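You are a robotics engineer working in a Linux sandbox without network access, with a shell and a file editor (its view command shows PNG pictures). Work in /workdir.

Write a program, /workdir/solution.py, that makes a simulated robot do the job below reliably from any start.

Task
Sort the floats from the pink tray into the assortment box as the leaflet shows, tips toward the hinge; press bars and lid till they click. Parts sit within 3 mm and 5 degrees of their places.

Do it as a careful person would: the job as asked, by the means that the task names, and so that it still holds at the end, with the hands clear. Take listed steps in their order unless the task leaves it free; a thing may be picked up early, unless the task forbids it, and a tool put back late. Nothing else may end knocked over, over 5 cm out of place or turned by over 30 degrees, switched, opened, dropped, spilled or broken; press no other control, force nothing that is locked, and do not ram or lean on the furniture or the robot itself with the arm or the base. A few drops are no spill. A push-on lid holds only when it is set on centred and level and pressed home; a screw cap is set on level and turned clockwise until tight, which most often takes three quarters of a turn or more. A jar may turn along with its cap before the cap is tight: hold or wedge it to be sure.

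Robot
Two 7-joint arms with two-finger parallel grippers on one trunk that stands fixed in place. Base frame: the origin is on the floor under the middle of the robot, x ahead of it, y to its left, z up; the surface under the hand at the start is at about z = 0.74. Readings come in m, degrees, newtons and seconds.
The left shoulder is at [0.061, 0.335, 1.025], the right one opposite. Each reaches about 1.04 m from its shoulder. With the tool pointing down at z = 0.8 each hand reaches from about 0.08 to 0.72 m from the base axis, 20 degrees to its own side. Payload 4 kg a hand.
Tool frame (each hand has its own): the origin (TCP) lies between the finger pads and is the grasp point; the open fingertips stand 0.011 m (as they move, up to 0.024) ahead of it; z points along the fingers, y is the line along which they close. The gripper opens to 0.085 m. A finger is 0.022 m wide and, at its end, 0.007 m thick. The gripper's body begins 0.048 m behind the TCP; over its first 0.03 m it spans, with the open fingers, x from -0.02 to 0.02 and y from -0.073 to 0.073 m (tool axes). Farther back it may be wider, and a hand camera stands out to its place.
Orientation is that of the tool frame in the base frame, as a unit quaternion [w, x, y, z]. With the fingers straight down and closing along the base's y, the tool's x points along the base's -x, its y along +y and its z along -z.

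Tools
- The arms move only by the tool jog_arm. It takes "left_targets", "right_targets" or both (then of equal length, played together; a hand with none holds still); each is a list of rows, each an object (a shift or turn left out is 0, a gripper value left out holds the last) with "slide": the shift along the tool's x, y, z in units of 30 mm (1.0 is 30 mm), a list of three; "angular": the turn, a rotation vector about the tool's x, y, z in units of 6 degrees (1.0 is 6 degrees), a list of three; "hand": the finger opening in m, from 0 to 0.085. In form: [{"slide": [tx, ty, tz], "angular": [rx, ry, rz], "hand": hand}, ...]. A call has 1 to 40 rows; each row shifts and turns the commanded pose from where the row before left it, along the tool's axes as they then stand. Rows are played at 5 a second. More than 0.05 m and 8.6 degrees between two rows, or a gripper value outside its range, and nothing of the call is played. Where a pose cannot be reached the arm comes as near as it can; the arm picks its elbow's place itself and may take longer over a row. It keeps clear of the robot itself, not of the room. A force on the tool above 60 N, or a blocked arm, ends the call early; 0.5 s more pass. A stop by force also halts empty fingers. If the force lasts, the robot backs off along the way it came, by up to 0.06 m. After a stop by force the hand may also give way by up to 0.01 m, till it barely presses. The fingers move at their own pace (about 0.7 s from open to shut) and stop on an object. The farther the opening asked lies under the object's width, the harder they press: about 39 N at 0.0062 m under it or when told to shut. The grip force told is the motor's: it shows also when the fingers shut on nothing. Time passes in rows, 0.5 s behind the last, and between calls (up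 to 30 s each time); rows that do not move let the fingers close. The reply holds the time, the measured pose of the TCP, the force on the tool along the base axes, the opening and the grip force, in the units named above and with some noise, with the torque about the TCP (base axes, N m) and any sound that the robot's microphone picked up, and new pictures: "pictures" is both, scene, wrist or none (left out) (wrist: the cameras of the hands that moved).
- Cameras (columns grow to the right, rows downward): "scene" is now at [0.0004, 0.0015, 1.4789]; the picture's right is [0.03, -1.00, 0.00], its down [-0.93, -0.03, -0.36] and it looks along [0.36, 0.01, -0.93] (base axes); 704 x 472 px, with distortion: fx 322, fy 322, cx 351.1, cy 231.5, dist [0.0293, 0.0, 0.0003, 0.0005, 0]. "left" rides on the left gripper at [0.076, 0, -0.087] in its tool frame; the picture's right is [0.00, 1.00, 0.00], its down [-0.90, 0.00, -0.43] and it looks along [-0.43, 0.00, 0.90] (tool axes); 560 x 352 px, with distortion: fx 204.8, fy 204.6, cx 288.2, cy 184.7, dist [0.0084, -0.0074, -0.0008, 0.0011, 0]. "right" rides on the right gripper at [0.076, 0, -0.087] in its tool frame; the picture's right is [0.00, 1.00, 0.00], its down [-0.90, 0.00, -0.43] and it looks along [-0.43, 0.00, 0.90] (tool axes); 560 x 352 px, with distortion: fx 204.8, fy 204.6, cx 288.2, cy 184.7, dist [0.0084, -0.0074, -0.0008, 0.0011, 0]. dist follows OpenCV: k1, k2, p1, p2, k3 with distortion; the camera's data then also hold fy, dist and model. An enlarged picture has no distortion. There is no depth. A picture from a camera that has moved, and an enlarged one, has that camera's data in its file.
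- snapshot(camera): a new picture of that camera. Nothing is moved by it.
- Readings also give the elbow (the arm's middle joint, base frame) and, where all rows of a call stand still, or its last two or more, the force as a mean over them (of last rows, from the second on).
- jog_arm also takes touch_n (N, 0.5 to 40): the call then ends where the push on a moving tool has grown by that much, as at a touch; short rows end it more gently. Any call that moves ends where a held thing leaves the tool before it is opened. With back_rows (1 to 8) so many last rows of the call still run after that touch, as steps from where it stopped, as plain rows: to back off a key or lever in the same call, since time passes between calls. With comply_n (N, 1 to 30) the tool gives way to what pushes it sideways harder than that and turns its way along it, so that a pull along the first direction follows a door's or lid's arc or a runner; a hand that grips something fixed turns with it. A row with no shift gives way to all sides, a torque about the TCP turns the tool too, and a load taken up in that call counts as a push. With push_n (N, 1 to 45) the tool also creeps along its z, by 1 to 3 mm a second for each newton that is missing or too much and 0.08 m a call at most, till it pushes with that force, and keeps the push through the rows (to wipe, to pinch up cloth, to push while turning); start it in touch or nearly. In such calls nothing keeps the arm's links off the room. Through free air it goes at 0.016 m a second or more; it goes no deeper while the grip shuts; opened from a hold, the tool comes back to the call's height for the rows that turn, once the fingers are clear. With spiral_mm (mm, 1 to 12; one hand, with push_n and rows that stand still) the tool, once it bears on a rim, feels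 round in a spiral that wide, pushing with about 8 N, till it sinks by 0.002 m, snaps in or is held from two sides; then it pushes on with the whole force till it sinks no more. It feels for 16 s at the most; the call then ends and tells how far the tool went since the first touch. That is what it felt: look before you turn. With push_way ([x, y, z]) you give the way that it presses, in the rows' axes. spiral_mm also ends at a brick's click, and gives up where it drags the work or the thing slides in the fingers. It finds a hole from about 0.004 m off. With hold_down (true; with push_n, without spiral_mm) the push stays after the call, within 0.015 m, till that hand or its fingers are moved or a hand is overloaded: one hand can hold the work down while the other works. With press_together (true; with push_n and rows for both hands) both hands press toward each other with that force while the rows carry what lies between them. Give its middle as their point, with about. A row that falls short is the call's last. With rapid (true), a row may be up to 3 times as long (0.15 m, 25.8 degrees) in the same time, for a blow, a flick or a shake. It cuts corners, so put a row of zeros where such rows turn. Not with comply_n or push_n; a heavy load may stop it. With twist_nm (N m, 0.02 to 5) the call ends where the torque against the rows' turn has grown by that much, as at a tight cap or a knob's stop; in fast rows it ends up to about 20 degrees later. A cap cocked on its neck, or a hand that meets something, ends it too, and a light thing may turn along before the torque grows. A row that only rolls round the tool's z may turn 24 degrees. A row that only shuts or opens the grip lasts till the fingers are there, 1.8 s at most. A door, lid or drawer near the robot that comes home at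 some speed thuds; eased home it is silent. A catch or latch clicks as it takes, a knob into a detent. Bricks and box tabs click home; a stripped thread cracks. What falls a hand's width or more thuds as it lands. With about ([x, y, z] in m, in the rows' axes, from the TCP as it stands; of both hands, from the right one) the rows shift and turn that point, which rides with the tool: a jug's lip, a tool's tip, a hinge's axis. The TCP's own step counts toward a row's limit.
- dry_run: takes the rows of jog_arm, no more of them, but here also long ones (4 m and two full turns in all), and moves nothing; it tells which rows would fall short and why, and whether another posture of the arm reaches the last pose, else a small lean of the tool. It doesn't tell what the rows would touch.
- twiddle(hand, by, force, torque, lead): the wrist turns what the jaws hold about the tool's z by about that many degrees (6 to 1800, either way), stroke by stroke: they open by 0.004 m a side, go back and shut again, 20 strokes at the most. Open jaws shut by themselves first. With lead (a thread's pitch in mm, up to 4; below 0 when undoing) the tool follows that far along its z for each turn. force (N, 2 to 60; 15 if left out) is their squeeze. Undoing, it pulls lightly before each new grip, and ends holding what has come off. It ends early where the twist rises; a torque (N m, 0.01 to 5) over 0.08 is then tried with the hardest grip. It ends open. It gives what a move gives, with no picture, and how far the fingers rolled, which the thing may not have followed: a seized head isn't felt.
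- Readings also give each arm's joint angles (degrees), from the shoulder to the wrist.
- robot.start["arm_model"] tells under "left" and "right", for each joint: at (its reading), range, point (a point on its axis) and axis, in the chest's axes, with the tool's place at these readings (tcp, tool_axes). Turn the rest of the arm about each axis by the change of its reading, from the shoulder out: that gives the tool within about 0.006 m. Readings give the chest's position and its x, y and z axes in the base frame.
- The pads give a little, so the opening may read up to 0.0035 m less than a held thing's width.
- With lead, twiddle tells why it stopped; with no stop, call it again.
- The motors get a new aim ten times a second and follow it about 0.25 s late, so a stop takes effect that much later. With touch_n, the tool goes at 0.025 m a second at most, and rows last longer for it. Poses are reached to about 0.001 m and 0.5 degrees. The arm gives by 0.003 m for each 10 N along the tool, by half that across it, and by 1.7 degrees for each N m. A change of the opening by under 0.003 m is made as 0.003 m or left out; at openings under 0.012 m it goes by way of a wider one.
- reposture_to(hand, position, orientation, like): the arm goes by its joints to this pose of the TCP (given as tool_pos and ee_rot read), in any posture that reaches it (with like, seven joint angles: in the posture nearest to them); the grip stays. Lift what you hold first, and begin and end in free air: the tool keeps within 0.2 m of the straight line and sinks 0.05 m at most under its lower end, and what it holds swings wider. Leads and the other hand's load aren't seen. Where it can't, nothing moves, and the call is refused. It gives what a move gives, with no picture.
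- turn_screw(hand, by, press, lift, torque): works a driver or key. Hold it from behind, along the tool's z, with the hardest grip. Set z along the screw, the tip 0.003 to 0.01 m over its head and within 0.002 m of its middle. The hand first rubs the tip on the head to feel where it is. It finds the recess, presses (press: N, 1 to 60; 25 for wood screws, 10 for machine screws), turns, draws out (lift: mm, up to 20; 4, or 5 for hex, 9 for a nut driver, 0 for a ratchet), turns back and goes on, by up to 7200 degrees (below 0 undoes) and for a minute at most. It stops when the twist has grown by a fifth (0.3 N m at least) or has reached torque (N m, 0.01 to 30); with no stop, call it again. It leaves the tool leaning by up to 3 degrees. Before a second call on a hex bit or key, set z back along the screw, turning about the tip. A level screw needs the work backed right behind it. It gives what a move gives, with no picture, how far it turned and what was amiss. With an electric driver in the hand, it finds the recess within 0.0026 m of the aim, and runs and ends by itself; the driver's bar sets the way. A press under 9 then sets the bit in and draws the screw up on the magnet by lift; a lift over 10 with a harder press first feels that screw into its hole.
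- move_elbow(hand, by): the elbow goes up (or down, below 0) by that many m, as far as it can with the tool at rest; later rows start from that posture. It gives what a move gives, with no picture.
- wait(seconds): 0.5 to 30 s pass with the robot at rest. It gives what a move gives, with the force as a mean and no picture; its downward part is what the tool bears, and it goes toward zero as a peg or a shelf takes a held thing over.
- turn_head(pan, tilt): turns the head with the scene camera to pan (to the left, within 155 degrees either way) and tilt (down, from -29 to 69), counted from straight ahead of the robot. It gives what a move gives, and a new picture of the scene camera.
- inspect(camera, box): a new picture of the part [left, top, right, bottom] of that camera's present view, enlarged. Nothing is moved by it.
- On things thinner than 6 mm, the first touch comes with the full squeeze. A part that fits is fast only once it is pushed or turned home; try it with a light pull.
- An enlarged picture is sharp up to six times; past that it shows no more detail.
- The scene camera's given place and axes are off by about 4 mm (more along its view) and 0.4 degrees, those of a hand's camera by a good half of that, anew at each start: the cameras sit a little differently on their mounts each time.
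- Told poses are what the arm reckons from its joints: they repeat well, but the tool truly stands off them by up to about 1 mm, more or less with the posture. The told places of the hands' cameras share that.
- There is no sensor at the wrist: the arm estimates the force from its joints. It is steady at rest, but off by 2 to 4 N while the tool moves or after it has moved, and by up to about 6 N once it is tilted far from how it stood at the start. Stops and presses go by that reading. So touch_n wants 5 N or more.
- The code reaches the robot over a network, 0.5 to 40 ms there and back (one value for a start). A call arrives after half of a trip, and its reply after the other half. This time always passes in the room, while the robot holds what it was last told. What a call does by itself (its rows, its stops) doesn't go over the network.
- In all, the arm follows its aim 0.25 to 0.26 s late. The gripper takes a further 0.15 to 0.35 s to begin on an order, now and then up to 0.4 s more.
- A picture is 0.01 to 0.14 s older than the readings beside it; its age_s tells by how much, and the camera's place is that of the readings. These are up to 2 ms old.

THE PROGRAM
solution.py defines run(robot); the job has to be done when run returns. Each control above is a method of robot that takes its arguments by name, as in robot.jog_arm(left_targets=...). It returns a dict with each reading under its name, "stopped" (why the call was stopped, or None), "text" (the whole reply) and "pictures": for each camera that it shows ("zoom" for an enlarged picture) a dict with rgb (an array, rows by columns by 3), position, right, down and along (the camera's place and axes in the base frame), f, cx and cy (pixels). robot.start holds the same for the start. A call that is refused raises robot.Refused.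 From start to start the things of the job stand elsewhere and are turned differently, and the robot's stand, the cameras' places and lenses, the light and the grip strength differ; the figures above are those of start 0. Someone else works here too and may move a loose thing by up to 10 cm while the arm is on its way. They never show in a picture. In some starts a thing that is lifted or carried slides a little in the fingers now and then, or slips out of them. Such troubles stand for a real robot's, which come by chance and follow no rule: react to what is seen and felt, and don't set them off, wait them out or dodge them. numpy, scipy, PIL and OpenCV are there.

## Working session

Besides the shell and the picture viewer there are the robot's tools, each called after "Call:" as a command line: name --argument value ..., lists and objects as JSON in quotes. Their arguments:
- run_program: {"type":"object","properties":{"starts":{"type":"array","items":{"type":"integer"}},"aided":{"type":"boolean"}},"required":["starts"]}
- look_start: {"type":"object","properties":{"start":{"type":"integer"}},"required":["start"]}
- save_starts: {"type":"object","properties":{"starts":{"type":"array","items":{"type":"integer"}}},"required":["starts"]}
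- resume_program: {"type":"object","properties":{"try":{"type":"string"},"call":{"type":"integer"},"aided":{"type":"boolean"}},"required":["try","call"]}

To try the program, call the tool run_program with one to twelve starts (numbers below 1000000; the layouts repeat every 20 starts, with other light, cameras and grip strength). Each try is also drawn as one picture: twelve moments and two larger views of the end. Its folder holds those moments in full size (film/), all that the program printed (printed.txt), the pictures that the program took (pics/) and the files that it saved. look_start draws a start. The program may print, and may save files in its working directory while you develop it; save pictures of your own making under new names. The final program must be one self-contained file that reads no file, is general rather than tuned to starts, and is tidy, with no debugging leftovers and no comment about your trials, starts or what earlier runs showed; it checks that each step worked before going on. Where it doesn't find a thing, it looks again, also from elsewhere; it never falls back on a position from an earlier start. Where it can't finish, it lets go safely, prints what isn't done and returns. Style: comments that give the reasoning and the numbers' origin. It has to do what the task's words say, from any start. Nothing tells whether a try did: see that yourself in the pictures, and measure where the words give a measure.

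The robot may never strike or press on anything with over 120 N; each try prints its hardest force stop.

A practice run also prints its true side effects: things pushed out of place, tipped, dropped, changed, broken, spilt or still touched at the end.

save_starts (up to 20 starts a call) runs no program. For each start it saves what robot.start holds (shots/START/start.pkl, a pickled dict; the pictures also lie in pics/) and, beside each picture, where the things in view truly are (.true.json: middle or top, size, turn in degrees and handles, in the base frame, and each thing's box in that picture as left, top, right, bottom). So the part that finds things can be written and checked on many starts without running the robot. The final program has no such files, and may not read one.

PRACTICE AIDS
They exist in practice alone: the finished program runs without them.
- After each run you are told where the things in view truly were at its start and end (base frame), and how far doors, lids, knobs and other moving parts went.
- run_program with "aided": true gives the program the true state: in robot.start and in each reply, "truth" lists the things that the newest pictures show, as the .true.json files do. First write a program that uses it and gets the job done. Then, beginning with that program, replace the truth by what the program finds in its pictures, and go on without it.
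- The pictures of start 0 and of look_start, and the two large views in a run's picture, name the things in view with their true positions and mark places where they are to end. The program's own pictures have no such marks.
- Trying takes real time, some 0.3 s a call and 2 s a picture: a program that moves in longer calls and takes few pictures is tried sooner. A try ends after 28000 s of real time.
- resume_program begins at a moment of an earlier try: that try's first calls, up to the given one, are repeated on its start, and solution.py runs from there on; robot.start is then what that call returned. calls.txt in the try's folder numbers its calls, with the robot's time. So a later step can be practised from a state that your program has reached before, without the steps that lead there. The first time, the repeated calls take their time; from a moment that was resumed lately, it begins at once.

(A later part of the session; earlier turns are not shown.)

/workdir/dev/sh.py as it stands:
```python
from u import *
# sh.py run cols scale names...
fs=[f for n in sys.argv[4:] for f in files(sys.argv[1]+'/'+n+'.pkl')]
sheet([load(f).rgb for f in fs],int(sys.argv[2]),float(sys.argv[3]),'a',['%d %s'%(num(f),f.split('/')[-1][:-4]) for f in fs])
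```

```bash
cd /workdir && cat src/30_fit.py src/35_colour.py src/40_parts.py
```

```text
# ---------------------------------------------------------------- fitting outlines

class Outline:
    """Points along a thing's edges, in its own frame, with the edge's direction and the way out."""

    def __init__(self, points, along, outward):
        self.points, self.along, self.outward = (np.array(a, float) for a in (points, along, outward))

    def __add__(self, other):
        return Outline(np.r_[self.points, other.points], np.r_[self.along, other.along],
                       np.r_[self.outward, other.outward])

    def placed(self, pose):
        return Outline(pose(self.points), self.along @ pose.R.T, self.outward @ pose.R.T)


def segment(a, b, outward, spacing=2 * MM):
    """A straight edge; its last 1.5 mm at each end are left out, as corners are blurred."""
    a, b = np.array(a, float), np.array(b, float)
    along, count = unit(b - a), int(np.clip(norm(b - a) / spacing, 6, 24))
    trim = min(1.5 * MM, 0.3 * norm(b - a))
    return Outline(np.linspace(a + trim * along, b - trim * along, count), [along] * count, [outward] * count)


def joined(outlines):
    return sum(outlines[1:], outlines[0])


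def rectangle(centre, half_x, half_y, spacing=2 * MM):
    c = centre + corners(half_x, half_y)
    return joined([segment(c[i], c[(i + 1) % 4], out, spacing) for i, out in enumerate((-Y, X, Y, -X))])


def hole(centre, radius):
    inward = np.array([rot(a * Z)[:, 0] for a in range(0, 360, 20)])
    return Outline(centre - radius * inward, np.cross(Z, inward), inward)


def find_edges(view, pose, outline, measure, reach):
    """Searches across each outline point, reach metres either way, for the steepest fall of measure.

    Returns which points had one, their pixels and the picture directions searched.
    """
    edge = outline.placed(pose)
    pixels = view.project(edge.points)
    along = unit(view.project(edge.points + 0.1 * MM * edge.along) - pixels + 1e-9)
    across = along[:, ::-1] * (1, -1)
    across *= np.sign(((view.project(edge.points + 0.1 * MM * edge.outward) - pixels) * across).sum(1))[:, None]
    span = reach * view.focal[0] / norm(edge.points - view.pose.p) + 2
    offsets = np.linspace(-1, 1, 49) * span[:, None]
    probes = pixels[:, None] + offsets[..., None] * across[:, None]
    profile = measure(view.at(probes))
    fall = -gaussian_filter1d(profile, 1.5, axis=1, order=1, mode="nearest")
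    rows, peak = np.arange(len(fall)), fall[:, 1:-1].argmax(1) + 1
    before, top, after = (fall[rows, peak + k] for k in (-1, 0, 1))
    shift = offsets[rows, peak] + span / 24 * np.clip((before - after) / (2 * (before + after) - 4 * top - 1e-9), -1, 1)
    found = pixels + shift[:, None] * across
    sides = measure(view.at(found[:, None] + np.array([-2.5, 2.5])[:, None] * across[:, None]))
    inside = ((probes > 0) & (probes < view.size - 1)).all((1, 2))
    return inside & (sides[:, 0] - sides[:, 1] > 1) & (peak > 1) & (peak < 47), found, across


def nudged(pose, change):
    """pose shifted (mm) and turned (degrees) in its own axes."""
    return pose @ Pose(change[:3] * MM, rot(change[3:]))


def fit_outline(views, guess, outlines, spread, reaches):
    """Moves guess until the thing's edges lie on those in the views; returns it and the share that do.

    outlines(eye, reach) gives (outline, measure) pairs for a camera at eye in the thing's frame. spread
    tells how far guess may be off (mm and degrees, in its own axes). Hidden edges drop out as outliers.
    """
    spread, change, share = np.array(spread, float), np.zeros(6), 0.0
    for reach in reaches:
        pose, matches, total = nudged(guess, change * spread), [], 0
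        for view in views:
            for outline, measure in outlines(pose.inv()(view.pose.p), reach):
                good, pixels, across = find_edges(view, pose, outline, measure, reach * MM)
                # Matches count in full up to a fifth of the reach, and always up to 0.4 pixels.
                scale = max(0.4, 0.2 * reach * MM * view.focal[0] / norm(pose.p - view.pose.p))
                matches.append((view, outline.points[good], pixels[good], across[good] / scale))
                total += len(good)

        def misses(trial):
            moved = nudged(guess, trial * spread)
            return np.concatenate([((v.project(moved(p)) - q) * n).sum(1) for v, p, q, n in matches])

        for _ in range(6):
            miss = misses(change)
            slope = np.array([(misses(change + 1e-3 * e) - miss) / 1e-3 for e in np.eye(6)])
            weighted = slope / (1 + miss ** 2) ** 1.5
            change -= np.linalg.solve(weighted @ slope.T + np.eye(6), weighted @ miss + change)
        share = (np.abs(misses(change)) < 2).sum() / total
    return nudged(guess, change * spread), share


# Measures for find_edges, scaled so that a fall of 1 stands clear of the pictures' grain.
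def colourfulness(rgb):
    return np.ptp(rgb, axis=-1) / 22


def brightness(rgb):
    return rgb.min(-1) / 14


def darkness(rgb):
    return -rgb.max(-1) / 25


def blueness(rgb):
    return (rgb[..., 2] - rgb[..., :2].max(-1)) / (rgb.max(-1) + 25) / 0.12


def bright_blueness(rgb):
    return (rgb[..., 2] - rgb[..., 0]).clip(0) / 25


def pinkness(rgb):
    return (rgb[..., 0] - rgb[..., 1]) / (rgb.max(-1) + 25) / 0.15


def sameness(rgb):
    """For a thing that may be brighter or darker than its ground: likeness to the innermost sample."""
    return -norm(rgb - rgb[:, :1]) / 16


# ---------------------------------------------------------------- finding things by colour

def ramp(value, zero, one):
    return np.clip((value - zero) / (one - zero), 0, 1)


def colours(rgb):
    """How well each pixel fits each named colour, 0 to 1. The bands are wide, as light and cast vary."""
    hue, strength, value = cv2.split(cv2.cvtColor(rgb / 255, cv2.COLOR_RGB2HSV))
    lit = ramp(strength * value, 0.03, 0.08)

    def band(middle, half, least):
        return ramp(np.abs(wrap(hue - middle)), half + 4, half - 4) * ramp(strength, least - 0.08, least + 0.08) * lit

    return {"red": band(6, 19, 0.3), "yellow": band(66, 21, 0.3), "tan": band(34, 22, 0.17),
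            "blue": band(224, 16, 0.42), "magenta": band(328, 18, 0.45),
            "white": ramp(strength, 0.28, 0.16) * ramp(value, 0.45, 0.65),
            "black": ramp(value, 0.48, 0.32) * ramp(strength * value, 0.24, 0.14)}


class Plan:
    """A view laid flat on a level plane round centre, with cells of the given size."""

    def __init__(self, view, centre, half, cell):
        self.cell, self.origin = cell, centre - (*half, 0)
        i, j = np.mgrid[:int(2 * half[0] / cell), :int(2 * half[1] / cell)]
        self.points = self.origin + np.stack([i, j, 0 * i], -1) * cell
        self.rgb = view.sample(self.points)
        self.maps = colours(self.rgb)

    def disc(self, diameter):
        return cv2.getStructuringElement(cv2.MORPH_ELLIPSE, (int(diameter / self.cell) | 1,) * 2)

    def contours(self, mask, least):
        """The outlines of the mask's patches that are at least so many cells round."""
        found = cv2.findContours(mask, cv2.RETR_EXTERNAL, cv2.CHAIN_APPROX_NONE)[0]
        return [self.points[c[:, 0, 1], c[:, 0, 0]] for c in found if len(c) >= least]

    def match(self, pattern, yaws, least, apart, most=8):
        """Level poses where a pattern of (x, y, map, weight) scores best; its first point must be in view."""
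        xy, weights = np.array([p[:2] for p in pattern]), np.array([p[3] for p in pattern], float)
        weights /= weights[weights > 0].sum()
        pad = int(2 * norm(xy).max() / self.cell) + 2
        maps = {name: np.pad(self.maps[name], pad) for name in {p[2] for p in pattern}}
        rows, columns = np.nonzero(maps[pattern[0][2]] > 0.4)
        scores = np.zeros((len(yaws), len(rows)), np.float32)
        for score, yaw in zip(scores, yaws):
            steps = np.rint((xy - xy[0]) @ rot(yaw * Z)[:2, :2].T / self.cell).astype(int)
            for (i, j), point, weight in zip(steps, pattern, weights):
                score += weight * maps[point[2]][rows + i, columns + j]
        best, found = scores.max(0), []
        while len(found) < most and best.max(initial=0) > least:
            k = best.argmax()
            anchor = level(self.points[rows[k] - pad, columns[k] - pad], yaws[scores[:, k].argmax()])
            found.append(anchor @ Pose((*-xy[0], 0)))
            best[np.hypot(rows - rows[k], columns - columns[k]) * self.cell < apart] = 0
        return found


# ---------------------------------------------------------------- the parts
# Sizes are measured on the parts. Each frame sits in the part's middle, x along it, z up.
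# A part's holds are (place along it in mm, turn of the hand about z), best first; its bite is how far
# the fingertips reach below its top; its squeeze is the opening asked for to hold it.

Thing = namedtuple("Thing", "part pose score")


def best(things):
    return max(things, key=lambda thing: thing.score)


class Block:
    """A cuboid part. One that stands the right way up has a twin, fallen, for when it lies on its side."""

    tilt, squeeze, turns, sure = 0, 0, (0, 180), 0.5

    def __init__(self, name, size, bite, holds, upright=True):
        self.name, self.half, self.bite = name, np.array(size) / 2 * MM, bite * MM
        self.holds = [(sign * along, turn) for along in holds for sign, turn in ((1, 0), (-1, 180))]
        self.surface = wall(corners(*self.half[:2]), (0, self.half[2]))
        # A fallen part is taken well off its middle, which leaves room for the other hand.
        self.fallen = upright and type(self)(name, (size[0], size[2], size[1]), 8, (38, -38), False)

    def edges(self, eye):
        """The outer outline seen from eye, and the rim of the top face inside that outline."""
        outer, inner, axes, half = [], [], np.eye(3), self.half
        for (a, b, c), i, j in product(((0, 1, 2), (1, 0, 2), (2, 0, 1)), (-1, 1), (-1, 1)):
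            middle = i * half[b] * axes[b] + j * half[c] * axes[c]
            ends = middle - half[a] * axes[a], middle + half[a] * axes[a]
            sees_b, sees_c = i * eye[b] > half[b], j * eye[c] > half[c]
            if sees_b != sees_c and abs(unit(eye - middle)[a]) < 0.9:
                outer.append(segment(*ends, i * axes[b] + j * axes[c]))
            elif sees_b and sees_c and c == 2 and j == 1:
                inner.append(segment(*ends, i * axes[b]))
        return outer, inner

    def fit(self, views, guess, spread):
        reaches = [reach for reach in (12, 6, 3, 1.5, 0.8) if reach <= 2 * max(spread[:3])]
        return best(Thing(self, *fit_outline(views, guess, partial(self.outlines, measure), spread, reaches))
                    for measure in self.measures)


class Divider(Block):
    """A blue strip, notched in the middle to cross the other one."""

    measures = (blueness, bright_blueness)

    def outlines(self, measure, eye, reach):
        """Its whole outline, or just its top: a side in the shade looks as black as the shadow under it."""
        top = rectangle(self.half[2] * Z, *self.half[:2])
        return [(joined(self.edges(eye)[0]) if measure is blueness else top, measure)]

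    def find(self, view, centre, half):
        """Looks for blue streaks about as long as this divider, standing or lying."""
        plan = Plan(view, centre + 0.015 * Z, half, MM)
        mask = cv2.dilate(np.uint8(plan.maps["blue"] > 0.5), plan.disc(7 * MM))  # bridges the notch
        for points in plan.contours(mask, 100):
            axis = np.linalg.eigh(np.cov(points.T))[1][:, -1]
            if abs(np.ptp(points @ axis) / (2 * self.half[0]) - 1.08) < 0.15:
                rough = level((points.max(0) + points.min(0)) / 2, heading(axis))
                standing = self.fit([view], rough.moved(4 * MM * Z), (6, 6, 3, 0.1, 0.7, 3))
                lying = self.fallen.fit([view], rough.moved(-8 * MM * Z), (6, 6, 6, 4, 2, 3))
                yield best([standing, lying])

    def top_side(self, view, pose):
        """Which way along y a fallen divider's top lies: only the long one has its notch there."""
        blue = blueness(view.sample(pose([[(0, side * y * MM, 0) for y in range(5, 12)] for side in (1, -1)])))
        return 1 if (blue[0].mean() < blue[1].mean()) == (self.name == LONG.name) else -1


class Bar(Block):
    """A white keeper bar with a 5 mm hole right through it near each end."""

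    measures = (brightness, sameness)
    holes = np.array([(-43.75, 0, 6), (43.75, 0, 6)]) * MM

    def outlines(self, measure, eye, reach):
        outer, inner = self.edges(eye)
        details = inner + [hole(c, 2.5 * MM) for c in self.holes if self.fallen]
        return [(joined(outer), measure)] + [(detail, brightness) for detail in details if reach < 2]

    def holes_show(self, view, pose):
        rims = np.array([hole(c, 1.5 * MM).points for c in self.holes])
        dark = np.percentile(view.sample(pose(rims)).min(-1), 30, axis=1)
        face = np.median(view.sample(pose(rims * (0.85, 1, 1))).min(-1), axis=1)
        return np.any(dark < 0.65 * face)

    def find(self, view, centre, half):
        """Looks for bright things wider than the box's thin rims and narrower than tub or leaflet."""
        plan = Plan(view, centre + 0.012 * Z, half, 1.5 * MM)
        grey = cv2.morphologyEx(plan.rgb.min(-1), cv2.MORPH_OPEN, plan.disc(7 * MM))
        ground = cv2.morphologyEx(grey, cv2.MORPH_OPEN, plan.disc(45 * MM))
        plan.maps["bar"] = ramp(grey - ground, 20, 60) * plan.maps["white"]
        pattern = [(x * MM, y * MM, "bar", weight) for y, weight in ((0, 1), (-3, 1), (3, 1), (-15, -0.7), (15, -0.7))
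                   for x in (0, -12, 12, -24, 24, -36, 36, -42, 42, -47, 47)]
        pattern += [(s * x * MM, y * MM, "bar", -0.7) for x in (52, 56, 60, 66) for s in (-1, 1) for y in (-3, 0, 3)]
        for rough in plan.match(pattern, np.arange(0, 180, 3), 0.65, 0.02):
            bar = self.fit([view], rough, (6, 4, 4, 0.5, 5, 4))
            yield bar if self.holes_show(view, bar.pose) else self.fallen.fit([view], bar.pose, (2, 2, 2, 0.5, 3, 2))

    def top_side(self, view, pose):
        return 1


class Float:
    """A kind of float: a turned body with coloured bands; its x points to the tip."""

    turns, sure = (0,), 0.58

    def __init__(self, name, profile, bands, belly, tilt):
        s, r = np.array(profile, float).T
        self.name, self.belly, self.tilt = name, belly * MM, tilt
        self.radius, self.half = r.max() * MM, np.array([s[-1], r.max(), r.max()]) * MM
        # Held at the belly, a little below its widest line; 3 mm of squeeze give about 20 N.
        self.holds = [(belly, 180), (belly, 0)]
        self.bite, self.squeeze = self.radius + 3.5 * MM, 2 * self.radius - 3 * MM
        run = np.r_[0, np.cumsum(np.hypot(np.diff(s), np.diff(r)))]
        s, r = (np.interp(np.arange(0.4, run[-1], 0.9), run, a) for a in (s, r))
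        self.s, self.r = s * MM, r * MM
        self.normal = unit(np.c_[-np.gradient(r), np.gradient(s)])
        self.colour = np.array([next(c for end, c in bands if v < end) for v in s])
        self.surface = np.concatenate([np.outer(self.s, X)[::4] + np.outer(self.r, way)[::4] for way in (-Y, Z, Y)])

    def skin(self, eye):
        """Points on the side that faces eye and just beyond its outline, with their colours and signs."""
        sight = unit(eye)
        facing = unit(sight * (0, 1, 1))
        cosine = -self.normal[:, 0] * sight[0] / (self.normal[:, 1] * (facing @ sight))
        limb, points, names, signs = np.arccos(np.clip(cosine, -1, 1)), [], [], []
        for share, lift, sign in ((0.3, 0, 1), (1, -0.6 * MM, 1), (1, 0.7 * MM, -1), (1, 1.8 * MM, -0.5)):
            keep = np.abs(cosine) < 1 if share == 1 else cosine < 0.7
            for angle in (share * limb[:, None], -share * limb[:, None]):
                radial = np.cos(angle) * facing + np.sin(angle) * np.cross(X, facing)
                s, r = (np.c_[self.s, self.r] + lift * self.normal).T
                points.append((s[:, None] * X + r[:, None] * radial)[keep])
                names.append(self.colour[keep])
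                signs.append(np.full(keep.sum(), sign))
        return np.concatenate(points), np.concatenate(names), np.concatenate(signs)

    def likeness(self, view, poses):
        """For each pose, how well the colours fit inside the outline and end at it: 1 at best."""
        points, names, signs = self.skin(poses[0].inv()(view.pose.p))
        maps = colours(view.sample(np.array([pose(points) for pose in poses])))
        # White and black also occur round a float, in the box and in shadows, so they count inside only.
        signs = np.where(np.isin(names, ("white", "black")), np.maximum(signs, 0), signs)
        return sum(maps[name] @ (signs * (names == name)) for name in set(names)) / (signs > 0).sum()

    def fit(self, views, guess, spread):
        """Climbs from guess to the best likeness; spread as in fit_outline, but rolling changes nothing."""
        spread, random = np.multiply(spread, (1, 1, 1, 0, 1, 1)), np.random.default_rng(0)
        mean, scatter = np.zeros(6), np.eye(6)
        for _ in range(9):
            trials = np.r_[[mean], random.multivariate_normal(mean, scatter, 70)]
            poses = [nudged(guess, trial * spread) for trial in trials]
            scores = np.mean([self.likeness(view, poses) for view in views], 0)
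            elite = trials[np.argsort(scores - 0.004 * (trials ** 2).sum(1))[-12:]]
            scatter = 0.7 * (elite - mean).T @ (elite - mean) / len(elite) + 0.15 * scatter
            mean = elite.mean(0)
        return Thing(self, nudged(guess, mean * spread), scores.max())

    def lying(self, place, floor):
        """Its pose at rest on a floor of that height: on the belly, the tip a little raised."""
        belly = level(place(self.belly * X), place.yaw).at_height(floor + self.radius)
        return belly.turned(-self.tilt * Y) @ Pose(-self.belly * X)

    def spot(self, plan):
        order = sorted(range(1, len(self.s) - 1, 3), key=lambda k: abs(self.s[k] - self.belly - 6 * MM))
        pattern = [(self.s[k], side * (share * self.r[k] + out), self.colour[k], weight)
                   for share, out, weight in ((0.55, 0, 1), (1.2, 2.5 * MM, -0.5)) for k in order for side in (-1, 1)
                   if weight > 0 or self.colour[k] in ("red", "yellow")]
        return plan.match(pattern, np.arange(0, 360, 6), 0.42, 0.012, 12)


# Profile as (place, radius) and bands as (end, colour) in mm; then the belly's place and the tilt at rest.
FLOATS = [
    Float("wooden float", [(-32.6, 0), (-31.5, 2.3), (-29, 3.7), (-22.5, 5.1), (-2.5, 7.3), (2.5, 7.6), (6.5, 7.3),
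                           (10, 6), (13, 4.2), (15.3, 1.6), (31.6, 1.6), (32.6, 0)],
          [(-1, "tan"), (5.8, "yellow"), (17.5, "red"), (22.3, "yellow"), (99, "red")], 2.5, 4),
    Float("pink float", [(-32, 0), (-31, 2.3), (-27, 4.3), (-22, 5.6), (-18.5, 6.2), (7, 6.2), (11, 5.4), (14, 3.8),
                         (15.8, 1.6), (31, 1.6), (32, 0)],
          [(-18.7, "black"), (18.2, "red"), (22.2, "yellow"), (99, "red")], -4, 0),
    Float("lime float", [(-25.6, 0), (-24.5, 2.2), (-20, 4.6), (-15, 6), (-10, 6.6), (-5, 6.7), (0, 6.2), (5, 4.9),
                         (8.5, 3), (10, 1.6), (24.6, 1.5), (25.6, 0)],
          [(-15, "white"), (10, "yellow"), (12.7, "white"), (18.7, "yellow"), (99, "red")], -6, 4),
    Float("orange float", [(-23.2, 0), (-22, 1.8), (-16, 5), (-11, 7), (-6, 8.2), (-2.5, 8.5), (2, 7.8), (6, 5.6),
                           (9, 1.6), (22.2, 1.6), (23.2, 0)],
          [(11.2, "red"), (14.5, "yellow"), (99, "red")], -2.5, 7),
]
# The dividers are held beside the notch; a bar no deeper than lets the fingertips pass over the floats.
LONG = Divider("long divider", (229, 3, 27), 12, (30, 60))
SHORT = Divider("short divider", (169, 3, 27), 12, (22, 44))
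BAR = Bar("keeper bar", (100, 12, 12), 6.7, (0, -15, 15, -30, 30))


def find_floats(view, centre, half):
    """The floats round centre. Of two fits that share much of their length only the better one counts."""
    plan, found = Plan(view, centre + 0.01 * Z, half, MM), []
    fits = [kind.fit([view], kind.lying(place, centre[2] + 3 * MM), (2, 1.5, 0, 0, 0, 4))
            for kind in FLOATS for place in kind.spot(plan)]

    def spine(thing):
        return thing.pose(thing.part.s[::4, None] * X)

    for thing in sorted(fits, key=lambda fit: -fit.score):
        shared = [np.mean(norm(spine(thing)[:, None] - spine(other)).min(1) < 5 * MM) for other in found]
        if max(shared, default=0) < 0.35:
            found.append(thing)
    return found


def find_blocks(view, centre, half):
    return [thing for part in (LONG, SHORT, BAR) for thing in part.find(view, centre, half)]
```

```bash
cd /workdir && cat src/45_box.py; cat ed.py; ls runs | tail -30; nproc; free -g
```

```text
# ---------------------------------------------------------------- box, tray and surroundings
# The box's frame lies in the middle of its floor, x along the hinge, y toward it.

FLOOR = TABLE + 2.8 * MM
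BOX_HALF, RIM = np.array([117.5, 88]) * MM, 31.5 * MM
# The four sections in the order of FLOATS, as the leaflet and the printed labels have them.
SECTIONS = np.array([(-58.25, 43.25, 0), (58.25, 43.25, 0), (-58.25, -43.25, 0), (58.25, -43.25, 0)]) * MM
LABELS = SECTIONS + np.array([0, 34.3, 1.4]) * MM
LABEL_EDGES = [rectangle(centre, 25 * MM, 5.5 * MM, 5 * MM) for centre in LABELS]

# Where the parts belong, in the leaflet's order. Cradles lie 31 mm apart; a float's butt stays
# nearly 2 mm off the end stop, so that it can't come to rest on top of it.
Place = namedtuple("Place", "part pose")
CRADLES = [Place(kind, kind.lying(level((section[0] + x * MM, y * MM, 0), 90), 0))
           for kind, section, y in zip(FLOATS, SECTIONS, (38.2, 37.8, -43.8, -43)) for x in (-31, 0, 31)]
KEEPERS = [Place(BAR, Pose(section + np.array([0, 17.8, 19]) * MM)) for section in SECTIONS]
PLACES = [Place(LONG, Pose(LONG.half[2] * Z)), Place(SHORT, level(SHORT.half[2] * Z, 90))] + CRADLES + KEEPERS

LID_LENGTH, LID_OPEN = 0.178, 135


def lid_pose(angle):
    """The lid in the box's frame; it reaches from the hinge along its -y."""
    return Pose((0, 90.5 * MM, 32 * MM), rot(-angle * X))


BOX_POINTS = np.concatenate([wall(corners(*BOX_HALF), np.linspace(0, RIM, 4))]
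                            + [keeper.pose(pin * X + corners(2 * MM, 2 * MM, [MM]))
                               for keeper in KEEPERS for pin in Bar.holes])
LID_POINTS = lid_pose(LID_OPEN)(list(product(np.linspace(-0.119, 0.119, 35), np.linspace(-LID_LENGTH, 0, 26),
                                             (0, 7 * MM))))

TRAY_HALF, TRAY_RIM, TRAY_FLOOR = np.array([0.149, 0.135]), TABLE + 15 * MM, TABLE + 4 * MM


def spot_box(view, centre, half):
    """Rough poses of the box, from the pattern of its four coloured labels."""
    plan = Plan(view, centre + 4 * MM * Z, half, 2 * MM)
    plan.maps = {name: cv2.dilate(m, plan.disc(6 * MM)) for name, m in plan.maps.items()}
    pattern = [(*(label[:2] + np.array([x, y]) * MM), colour, weight)
               for label, colour in zip(LABELS[[2, 0, 1, 3]], ("yellow", "tan", "red", "red"))
               for x, y, weight in [(x, y, 1) for x in (0, -11, 11, -23, 23) for y in (-4, 4)]
               + [(x, y, -1) for x, y in ((-33, 0), (33, 0), (-15, -14), (15, -14), (-15, 14), (15, 14))]]
    return [pose.at_height(FLOOR) for pose in plan.match(pattern, np.arange(0, 360, 2), 0.35, 0.02, 3)]


def fit_box(view, guess):
    """The box by its labels' edges. The score counts the labels that fit; hand or glare may hide some."""
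    def fit(edges, start, spread, reaches):
        return fit_outline([view], start, lambda *_: [(edges, colourfulness)], spread, reaches)

    pose, _ = fit(joined(LABEL_EDGES), guess, (5, 5, 0.7, 0.2, 0.2, 2), (5, 2.5, 1.2, 0.8))
    shares = np.array([fit(edges, pose, np.zeros(6), [1.5])[1] for edges in LABEL_EDGES])
    return Thing(None, level(pose.p, pose.yaw).at_height(FLOOR), ramp(shares, 0.45, 0.9).sum())


def find_tray(view, centre, half):
    """The tray's pose at the height of its rim, or None."""
    plan = Plan(view, centre + (TRAY_RIM - TABLE) * Z, half, 3 * MM)
    mask = cv2.morphologyEx(np.uint8(plan.maps["magenta"] > 0.3), cv2.MORPH_CLOSE, plan.disc(0.02))
    for points in plan.contours(mask, 250):
        middle, size, angle = cv2.minAreaRect(np.float32(points[:, :2]))
        rough = level((*middle, TRAY_RIM), angle + 90 * (size[0] < size[1]))
        pose, share = fit_outline([view], rough, lambda *_: [(rectangle(0 * Z, *TRAY_HALF), pinkness)],
                                  (20, 20, 2, 0.1, 0.1, 8), (25, 12, 6))
        if share > 0.45:
            return level(pose.p, pose.yaw).at_height(TRAY_RIM)
    return None


def find_tall(view, centre, half):
    """The outlines of large pale things on the green table, as walls of the white tub's height."""
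    plan = Plan(view, centre, half, 6 * MM)
    rgb = cv2.blur(plan.rgb, (3, 3)) + 1
    green, lit = 1 - rgb[..., 0] / rgb[..., 1], rgb[..., 1] > 50
    pale = lit & (green < np.percentile(green[lit], 80) / 2) & (np.ptp(rgb, axis=-1) < rgb.max(-1) / 4)
    mask = cv2.morphologyEx(np.uint8(pale), cv2.MORPH_OPEN, plan.disc(0.045))
    return [points + z * Z for points in plan.contours(mask, 20) for z in np.linspace(0, 0.1, 9)]


def within(frame, half, point):
    return bool(np.all(np.abs(frame.inv()(point)[:2]) < half))
def sub(p,*pairs):
    p='/workdir/'+p; s=open(p).read()
    for a,b in zip(pairs[::2],pairs[1::2]):
        assert s.count(a)==1,(s.count(a),a)
        s=s.replace(a,b)
    open(p,'w').write(s)
def cut(p,a,b,new):
    p='/workdir/'+p; s=open(p).read(); assert s.count(a)==1,(s.count(a),a); i=s.index(a); j=s.index(b,i+1) if b else len(s)
    open(p,'w').write(s[:i]+new+s[j:])
007_start7
007_start8
008_start0
009_start0
009_start2
009_start3
010_start0
010_start3
011_start2
011_start4
012_start3
013_start0
013_start2
013_start4
014_start0
014_start2
015_start0
016_start2
017_start2
018_start2
019_start0
019_start1
019_start10
019_start11
019_start14
019_start15
019_start2
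019_start7
020_start2
021_start2
2
               total        used        free      shared  buff/cache   available
Mem:               3           0           3           0           0           3
Swap:              0           0           0
```

```bash
cd /workdir && for s in 1 7 10 11 15; do echo "=== $s"; grep -n "^Trying\|^Giving\|^Not done\|^==" runs/019_start$s/log.txt | cut -c1-130 | tail -22; done
```

```text
=== 1
34:== install 0 long divider #11 real 15
73:== install 1 short divider #36 real 65
91:Trying again: the short divider is not between the fingers.
92:== install 1 short divider #46 real 80
116:Trying again: the short divider is not between the fingers.
117:== install 1 short divider #58 real 102
144:Trying again: the short divider is not between the fingers.
145:== install 1 short divider #73 real 129
170:Trying again: the short divider is not between the fingers.
171:== install 1 short divider #86 real 157
254:Trying again: no loose short divider is to be seen.
255:== install 1 short divider #138 real 236
331:Trying again: no loose short divider is to be seen.
332:== install 1 short divider #186 real 308
402:Trying again: no loose short divider is to be seen.
403:== install 1 short divider #230 real 371
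483:Trying again: the short divider is not between the fingers.
484:Giving up: a step keeps failing.
488:Not done: short divider, wooden float, wooden float, wooden float, pink float, pink float, pink float, lime float, lime float,
=== 7
701:== install 14 keeper bar #418 real 826
752:== install 15 keeper bar #450 real 891
818:== install 13 orange float #482 real 959
881:== install 16 keeper bar #503 real 1006
931:== install 17 keeper bar #535 real 1068
948:Trying again: the keeper bar is not between the fingers.
949:== install 17 keeper bar #547 real 1087
1010:Trying again: the right arm was stopped: stopped in row 1 (right hand): the held thing left the tool; the commanded pose is n
1011:== install 17 keeper bar #574 real 1132
1076:Trying again: the keeper bar is not between the fingers.
1077:== install 17 keeper bar #604 real 1179
1170:Trying again: no loose keeper bar is to be seen.
1171:== install 17 keeper bar #657 real 1256
1265:Trying again: no loose keeper bar is to be seen.
1266:== install 17 keeper bar #708 real 1333
1371:Trying again: no loose keeper bar is to be seen.
1372:== install 17 keeper bar #772 real 1427
1482:Trying again: no loose keeper bar is to be seen.
1483:== install 17 keeper bar #838 real 1524
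1589:Trying again: no loose keeper bar is to be seen.
1590:Giving up: a step keeps failing.
1592:Not done: keeper bar, lid
=== 10
88:== install 1 short divider #56 real 95
125:== install 2 wooden float #82 real 152
225:Trying again: the tray is nowhere to be seen.
226:== install 2 wooden float #135 real 258
281:== install 3 wooden float #169 real 329
337:Trying again: the tray is nowhere to be seen.
338:== install 3 wooden float #211 real 389
403:Trying again: the tray is nowhere to be seen.
404:== install 3 wooden float #252 real 448
468:Trying again: the tray is nowhere to be seen.
469:== install 3 wooden float #293 real 507
534:Trying again: the tray is nowhere to be seen.
535:== install 3 wooden float #335 real 566
599:Trying again: the tray is nowhere to be seen.
600:== install 3 wooden float #376 real 625
662:Trying again: the tray is nowhere to be seen.
663:== install 3 wooden float #415 real 682
724:Trying again: the tray is nowhere to be seen.
725:== install 3 wooden float #454 real 736
789:Trying again: the tray is nowhere to be seen.
790:Giving up: a step keeps failing.
793:Not done: wooden float, wooden float, pink float, pink float, pink float, lime float, lime float, lime float, orange float, or
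=== 11
709:== install 13 orange float #399 real 842
755:== install 14 keeper bar #428 real 902
813:== install 15 keeper bar #467 real 1000
862:== install 16 keeper bar #498 real 1060
913:== install 17 keeper bar #531 real 1128
934:Trying again: the right arm does not reach [0.3 0.1 0.9].
935:== install 17 keeper bar #546 real 1164
942:Trying again: the right arm does not reach [0.4 0.  0.9].
943:== install 17 keeper bar #551 real 1169
950:Trying again: the right arm does not reach [0.4 0.  0.9].
951:== install 17 keeper bar #556 real 1172
958:Trying again: the right arm does not reach [0.4 0.  0.9].
959:== install 17 keeper bar #561 real 1176
966:Trying again: the right arm does not reach [0.4 0.  0.9].
967:== install 17 keeper bar #566 real 1180
974:Trying again: the right arm does not reach [0.4 0.  0.9].
975:== install 17 keeper bar #571 real 1183
982:Trying again: the right arm does not reach [0.4 0.  0.9].
983:== install 17 keeper bar #576 real 1187
990:Trying again: the right arm does not reach [0.4 0.  0.9].
991:Giving up: a step keeps failing.
995:Not done: keeper bar, lid
=== 15
622:== install 13 orange float #377 real 781
666:== install 14 keeper bar #404 real 836
677:Trying again: the keeper bar is no longer where it was.
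678:== install 14 keeper bar #410 real 849
758:== install 15 keeper bar #449 real 927
797:Trying again: the left arm does not reach [0.6 0.  0.8].
798:== install 15 keeper bar #477 real 982
804:Trying again: the left arm does not reach [0.6 0.  0.8].
805:== install 15 keeper bar #481 real 987
811:Trying again: the left arm does not reach [0.6 0.  0.8].
812:== install 15 keeper bar #485 real 994
840:Trying again: the keeper bar has not snapped onto its pins.
841:== install 15 keeper bar #507 real 1057
965:Trying again: the keeper bar does not go down into its place.
966:== install 15 keeper bar #586 real 1246
1024:Trying again: the keeper bar does not go down into its place.
1025:== install 15 keeper bar #635 real 1363
1086:Trying again: the keeper bar does not go down into its place.
1087:== install 15 keeper bar #686 real 1481
1151:Trying again: the keeper bar does not go down into its place.
1152:Giving up: a step keeps failing.
1159:Not done: pink float, keeper bar, keeper bar, keeper bar, lid
```

```bash
cd /workdir && cat > lgn.sh <<'EOF'
#!/bin/bash
# lgn.sh run fromline toline
sed -n "$2,$3p" runs/$1/log.txt | sed "s/{'touch_n': \([0-9]*\)}/T\1/; s/stopped in row \([0-9]*\) ([a-z]* hand):/row\1/; s/  */ /g; s/; the commanded.*//" | cut -c1-${W:-150}
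EOF
chmod +x lgn.sh; ./lgn.sh 019_start1 73 145
```

```text
== install 1 short divider #36 real 65
 jog#37 r 8 t58 [ 518.2 -187.6 890.4] y91 w0.0 g34 F [-1.2 -0.3 -0.1] j [24 32 11 80] 
 view v011_peer
 seen + short divider (518.4 -186.6 761.3|0.1 0.0 -179.4) 0.93 err [-0.6 0.4 0.3] -0
 seen + keeper bar (454.0 -248.3 752.4|-1.5 1.7 -0.3) 0.98 err [-0. -0.3 -1.6] -1
 seen + keeper bar (584.3 -246.8 752.2|-1.5 -1.7 1.7) 0.99 err [130.3 1.2 -1.8] 1
 grasp ('(22.0 0.0 25.5|180.0 0.0 0.0)', 15, True, 0.0)
 jog#39 r 14 t61 [ 496.4 -186.9 820.7] y-179 w14.9 g0 F [-0.1 0.8 0.4] j [ 10 37 -11 153] 
 view v012_pick
 fit pick short divider (518.3 -186.4 761.3|-0.1 0.0 -179.4) 0.95 d (0.0 -0.2 0.1|-0.0 -0.1 0.0) err [-0.7 0.6 0.3] -0
 fit pick short divider (518.3 -186.4 761.3|-0.1 0.0 -179.3) 1.00 d (0.1 -0.1 0.0|0.0 -0.0 0.0) err [-0.7 0.6 0.3] -0
 jog#41 r 12 T6 t64 [ 496.6 -186.8 785.9] y-179 w14.9 g0 F [-0.5 0.9 0.1] j [ 10 40 -10 152] 
 jog#42 r 1 t66 [ 496.5 -186.8 785.8] y-179 w2.6 g37 F [-0.5 0.9 0.1] j [ 10 40 -10 152] 
 jog#43 r 1 t66 [ 496.5 -186.8 785.8] y-179 w2.6 g37 F [-0.6 0.9 0.1] j [ 10 40 -10 152] 
 jog#44 r 5 t68 [ 496.2 -187.2 820.5] y-179 w2.6 g37 F [-1.2 0.2 0. ] j [ 9 37 -12 152] 
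 - insert 1 short divider #44 real 77
 jog#45 r 1 t69 [ 496.6 -187.2 827.5] y-179 w2.6 g37 F [-2. 0.3 -1.3] j [ 9 36 -12 152] 
 jog#46 r 8 t70 [474.2 -28.9 826.8] y-174 w0.0 g34 F [-1. -0.6 -1.5] j [ 28 42 -12 140] row5 the held thing left the tool
Trying again: the short divider is not between the fingers.
== install 1 short divider #46 real 80
 - check_box 1 short divider #46 real 80
 jog#47 r 5 t71 [537.4 47. 873.3] y-173 w0.0 g34 F [-1.5 1.3 -0.3] j [ 32 50 -13 142] 
 view v013_view_box
 fit_box box (487.5 40.5 742.8|0.0 0.0 -82.3) 4.00 err [ -0.5 0.5 -14.2] -0
 seen - lime float (472.6 85.7 750.2|3.2 -3.0 86.8) 0.55 err [ 20.6 -256.3 -0.8] 89
 seen - lime float (467.2 104.7 750.1|-3.1 -3.1 -89.6) 0.55 err [ 15.2 -237.3 -0.9] -88
 seen - orange float (486.8 -16.5 751.5|-4.9 -5.8 -75.8) 0.51 err [ -48.2 -249.5 -1.5] -63
 seen - long divider (487.7 41.1 756.7|0.1 -0.1 97.7) 1.00 err [-0.3 0.1 0.7] -0
 seen + short divider* (507.5 -106.9 741.8|-0.1 0.7 -176.2) 0.59 err [-0.5 1.1 0.8] -0
 jog#49 r 15 t76 [ 507.3 -107.6 871.6] y94 w0.0 g34 F [-0.4 1.3 0.1] j [32 35 9 73] 
 view v014_peer
 seen + short divider* (507.5 -107.1 742.3|-0.6 -2.7 -176.3) 0.99 err [-0.5 0.9 1.3] -0
 grasp ('(-38.0 -0.0 22.8|0.0 180.0 0.0)', 32, True, 4.0)
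 jog#51 r 15 t80 [ 546.4 -102.5 799. ] y4 w32.0 g0 F [-1.3 -0.3 0.9] j [43 49 31 -1] 
 view v015_pick
 fit pick short divider* (507.7 -106.9 741.1|-0.4 -2.7 -176.2) 0.91 d (-0.2 -0.2 -1.2|-0.0 0.2 0.1) err [-0.3 1.1 0.1] -0
 fit pick short divider* (507.8 -106.9 741.1|-0.4 -2.7 -176.2) 0.97 d (-0.2 -0.0 -0.0|0.0 -0.0 0.0) err [-0.2 1.1 0.1] -0
 jog#53 r 13 T6 t83 [ 546.5 -104.1 770.8] y4 w32.0 g0 F [-1.6 0.3 3.1] j [42 51 30 2] row12 touch 
 jog#54 r 1 t84 [ 545.5 -104.2 770.9] y4 w32.0 g0 F [-1.2 0.6 2. ] j [42 51 30 2] 
 jog#55 r 1 t85 [ 545.5 -104.2 770.9] y4 w0.0 g34 F [-1.3 0.5 2. ] j [42 51 30 2] 
 jog#56 r 1 t86 [ 545.5 -104.2 770.9] y4 w0.0 g34 F [-1.3 0.6 2. ] j [42 51 30 2] 
 jog#57 r 1 t87 [ 545.5 -104.2 770.9] y4 w4.0 g0 F [-1.3 0.6 2. ] j [42 51 30 2] 
 jog#58 r 5 t89 [ 545.7 -104.1 806.4] y4 w4.0 g0 F [-1.4 0.3 -0.6] j [42 48 31 0] 
Trying again: the short divider is not between the fingers.
== install 1 short divider #58 real 102
 - check_box 1 short divider #58 real 102
 jog#59 r 1 t90 [ 546.4 -104.3 814.3] y4 w4.0 g0 F [-1. -1.1 -1.7] j [42 47 31 0] 
 elbow [32.3, 44.9, 13.0, 85.2, -11.6, 51.5, -12.2] [0.5463, -0.1043, 0.8144] 91.0
 jog#61 r 27 t97 [536.3 47.6 873.5] y-172 w4.0 g0 F [0.6 0.8 0. ] j [ 23 53 -33 132] 
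 view v016_view_box
 fit_box box (487.6 40.7 742.8|0.0 0.0 -82.4) 4.00 err [ -0.4 0.7 -14.2] -0
 seen - lime float (472.7 85.9 750.2|3.2 -3.0 86.9) 0.57 err [ 20.7 -256.1 -0.8] 89
 seen - lime float (467.3 105.1 750.1|-3.2 -3.1 -89.2) 0.55 err [ 15.3 -236.9 -0.9] -87
 seen - orange float (484.1 -16.9 751.5|-5.5 -5.5 -89.9) 0.51 err [ -50.9 -249.9 -1.5] -77
 seen - long divider (487.7 41.1 757.0|0.2 -0.2 97.6) 1.00 err [-0.3 0.1 1. ] -0
 seen + short divider* (507.5 -106.9 742.0|-0.1 0.7 -176.3) 0.64 err [-0.5 1.1 1. ] -0
 elbow [31.1, 50.1, -15.9, 62.9, 13.2, 68.7, 141.2] [0.5362, 0.0477, 0.8737] 99.8
 jog#64 r 15 t103 [ 506.9 -107.3 873.3] y94 w4.0 g0 F [0.4 0.7 1.2] j [31 35 8 72] 
 view v017_peer
 seen + short divider* (508.1 -107.0 742.4|-1.3 -2.6 -176.5) 0.99 err [0.1 1. 1.4] -0
 grasp ('(-38.0 -0.0 22.8|0.0 180.0 0.0)', 32, True, 4.0)
 jog#66 r 15 t107 [ 546.1 -103.2 799.7] y3 w32.0 g0 F [-1.8 0.2 0. ] j [42 49 29 -2] 
 view v018_pick
 fit pick short divider* (507.3 -107.4 740.4|-0.5 -2.5 -176.3) 0.88 d (0.8 0.3 -2.1|-0.0 0.5 0.2) err [-0.7 0.6 -0.6] -0
 fit pick short divider* (507.2 -107.5 740.4|-0.5 -2.5 -176.3) 1.00 d (0.1 0.1 0.0|0.0 0.0 0.0) err [-0.8 0.5 -0.6] -0
 jog#68 r 13 T6 t110 [ 544.5 -104.4 770.8] y4 w32.0 g0 F [ 0.1 -0.6 2.2] j [40 50 27 0] row13 touch 
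 jog#69 r 1 t111 [ 544.5 -104.2 770.8] y4 w32.0 g1 F [ 0.1 -0.5 1.6] j [40 50 27 0] 
 jog#70 r 1 t112 [ 544.5 -104.6 771. ] y3 w0.0 g34 F [0.6 1.2 1.4] j [40 50 27 0] 
 jog#71 r 1 t113 [ 544.5 -104.6 771. ] y3 w0.0 g33 F [0.6 1.2 1.5] j [40 50 27 0] 
 jog#72 r 1 t114 [ 544.5 -104.7 771. ] y3 w4.0 g0 F [0.6 1.2 1.5] j [40 50 27 0] 
 jog#73 r 5 t116 [ 544.9 -104.7 806. ] y4 w4.0 g0 F [-0.8 -0.3 -1.5] j [41 47 28 -1] 
Trying again: the short divider is not between the fingers.
== install 1 short divider #73 real 129
```

```bash
cd /workdir && ls runs/019_start1 | head -40 | tr '\n' ' '; ls runs/019_start1/film; ls runs/*.png 2>/dev/null | tail
```

```text
calls.txt film film.png log.txt pics printed.txt solution.py v001_calibrate.pkl v002_calibrate.pkl v003_scene.pkl v004_scene.pkl v005_scene.pkl v006_view_box.pkl v007_peer.pkl v008_pick.pkl v009_insert.pkl v010_measure_load.pkl v011_peer.pkl v012_pick.pkl v013_view_box.pkl v014_peer.pkl v015_pick.pkl v016_view_box.pkl v017_peer.pkl v018_pick.pkl v019_view_box.pkl v020_peer.pkl v021_pick.pkl v022_view_box.pkl v023_scene.pkl v024_scene.pkl v025_scene.pkl v026_peer.pkl v027_peer.pkl v028_peer.pkl v029_peer.pkl v030_peer.pkl v031_peer.pkl v032_peer.pkl v033_peer.pkl 00_0s.png
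01_26s.png
02_58s.png
03_83s.png
04_110s.png
05_147s.png
06_173s.png
07_219s.png
08_263s.png
09_324s.png
10_396s.png
11_464s.png
```

```bash
cd /workdir/dev && python3 sh.py 019_start1 2 1 'v014*' 'v015*' 'v022*' 'v023*'
```

```text
(no output)
```

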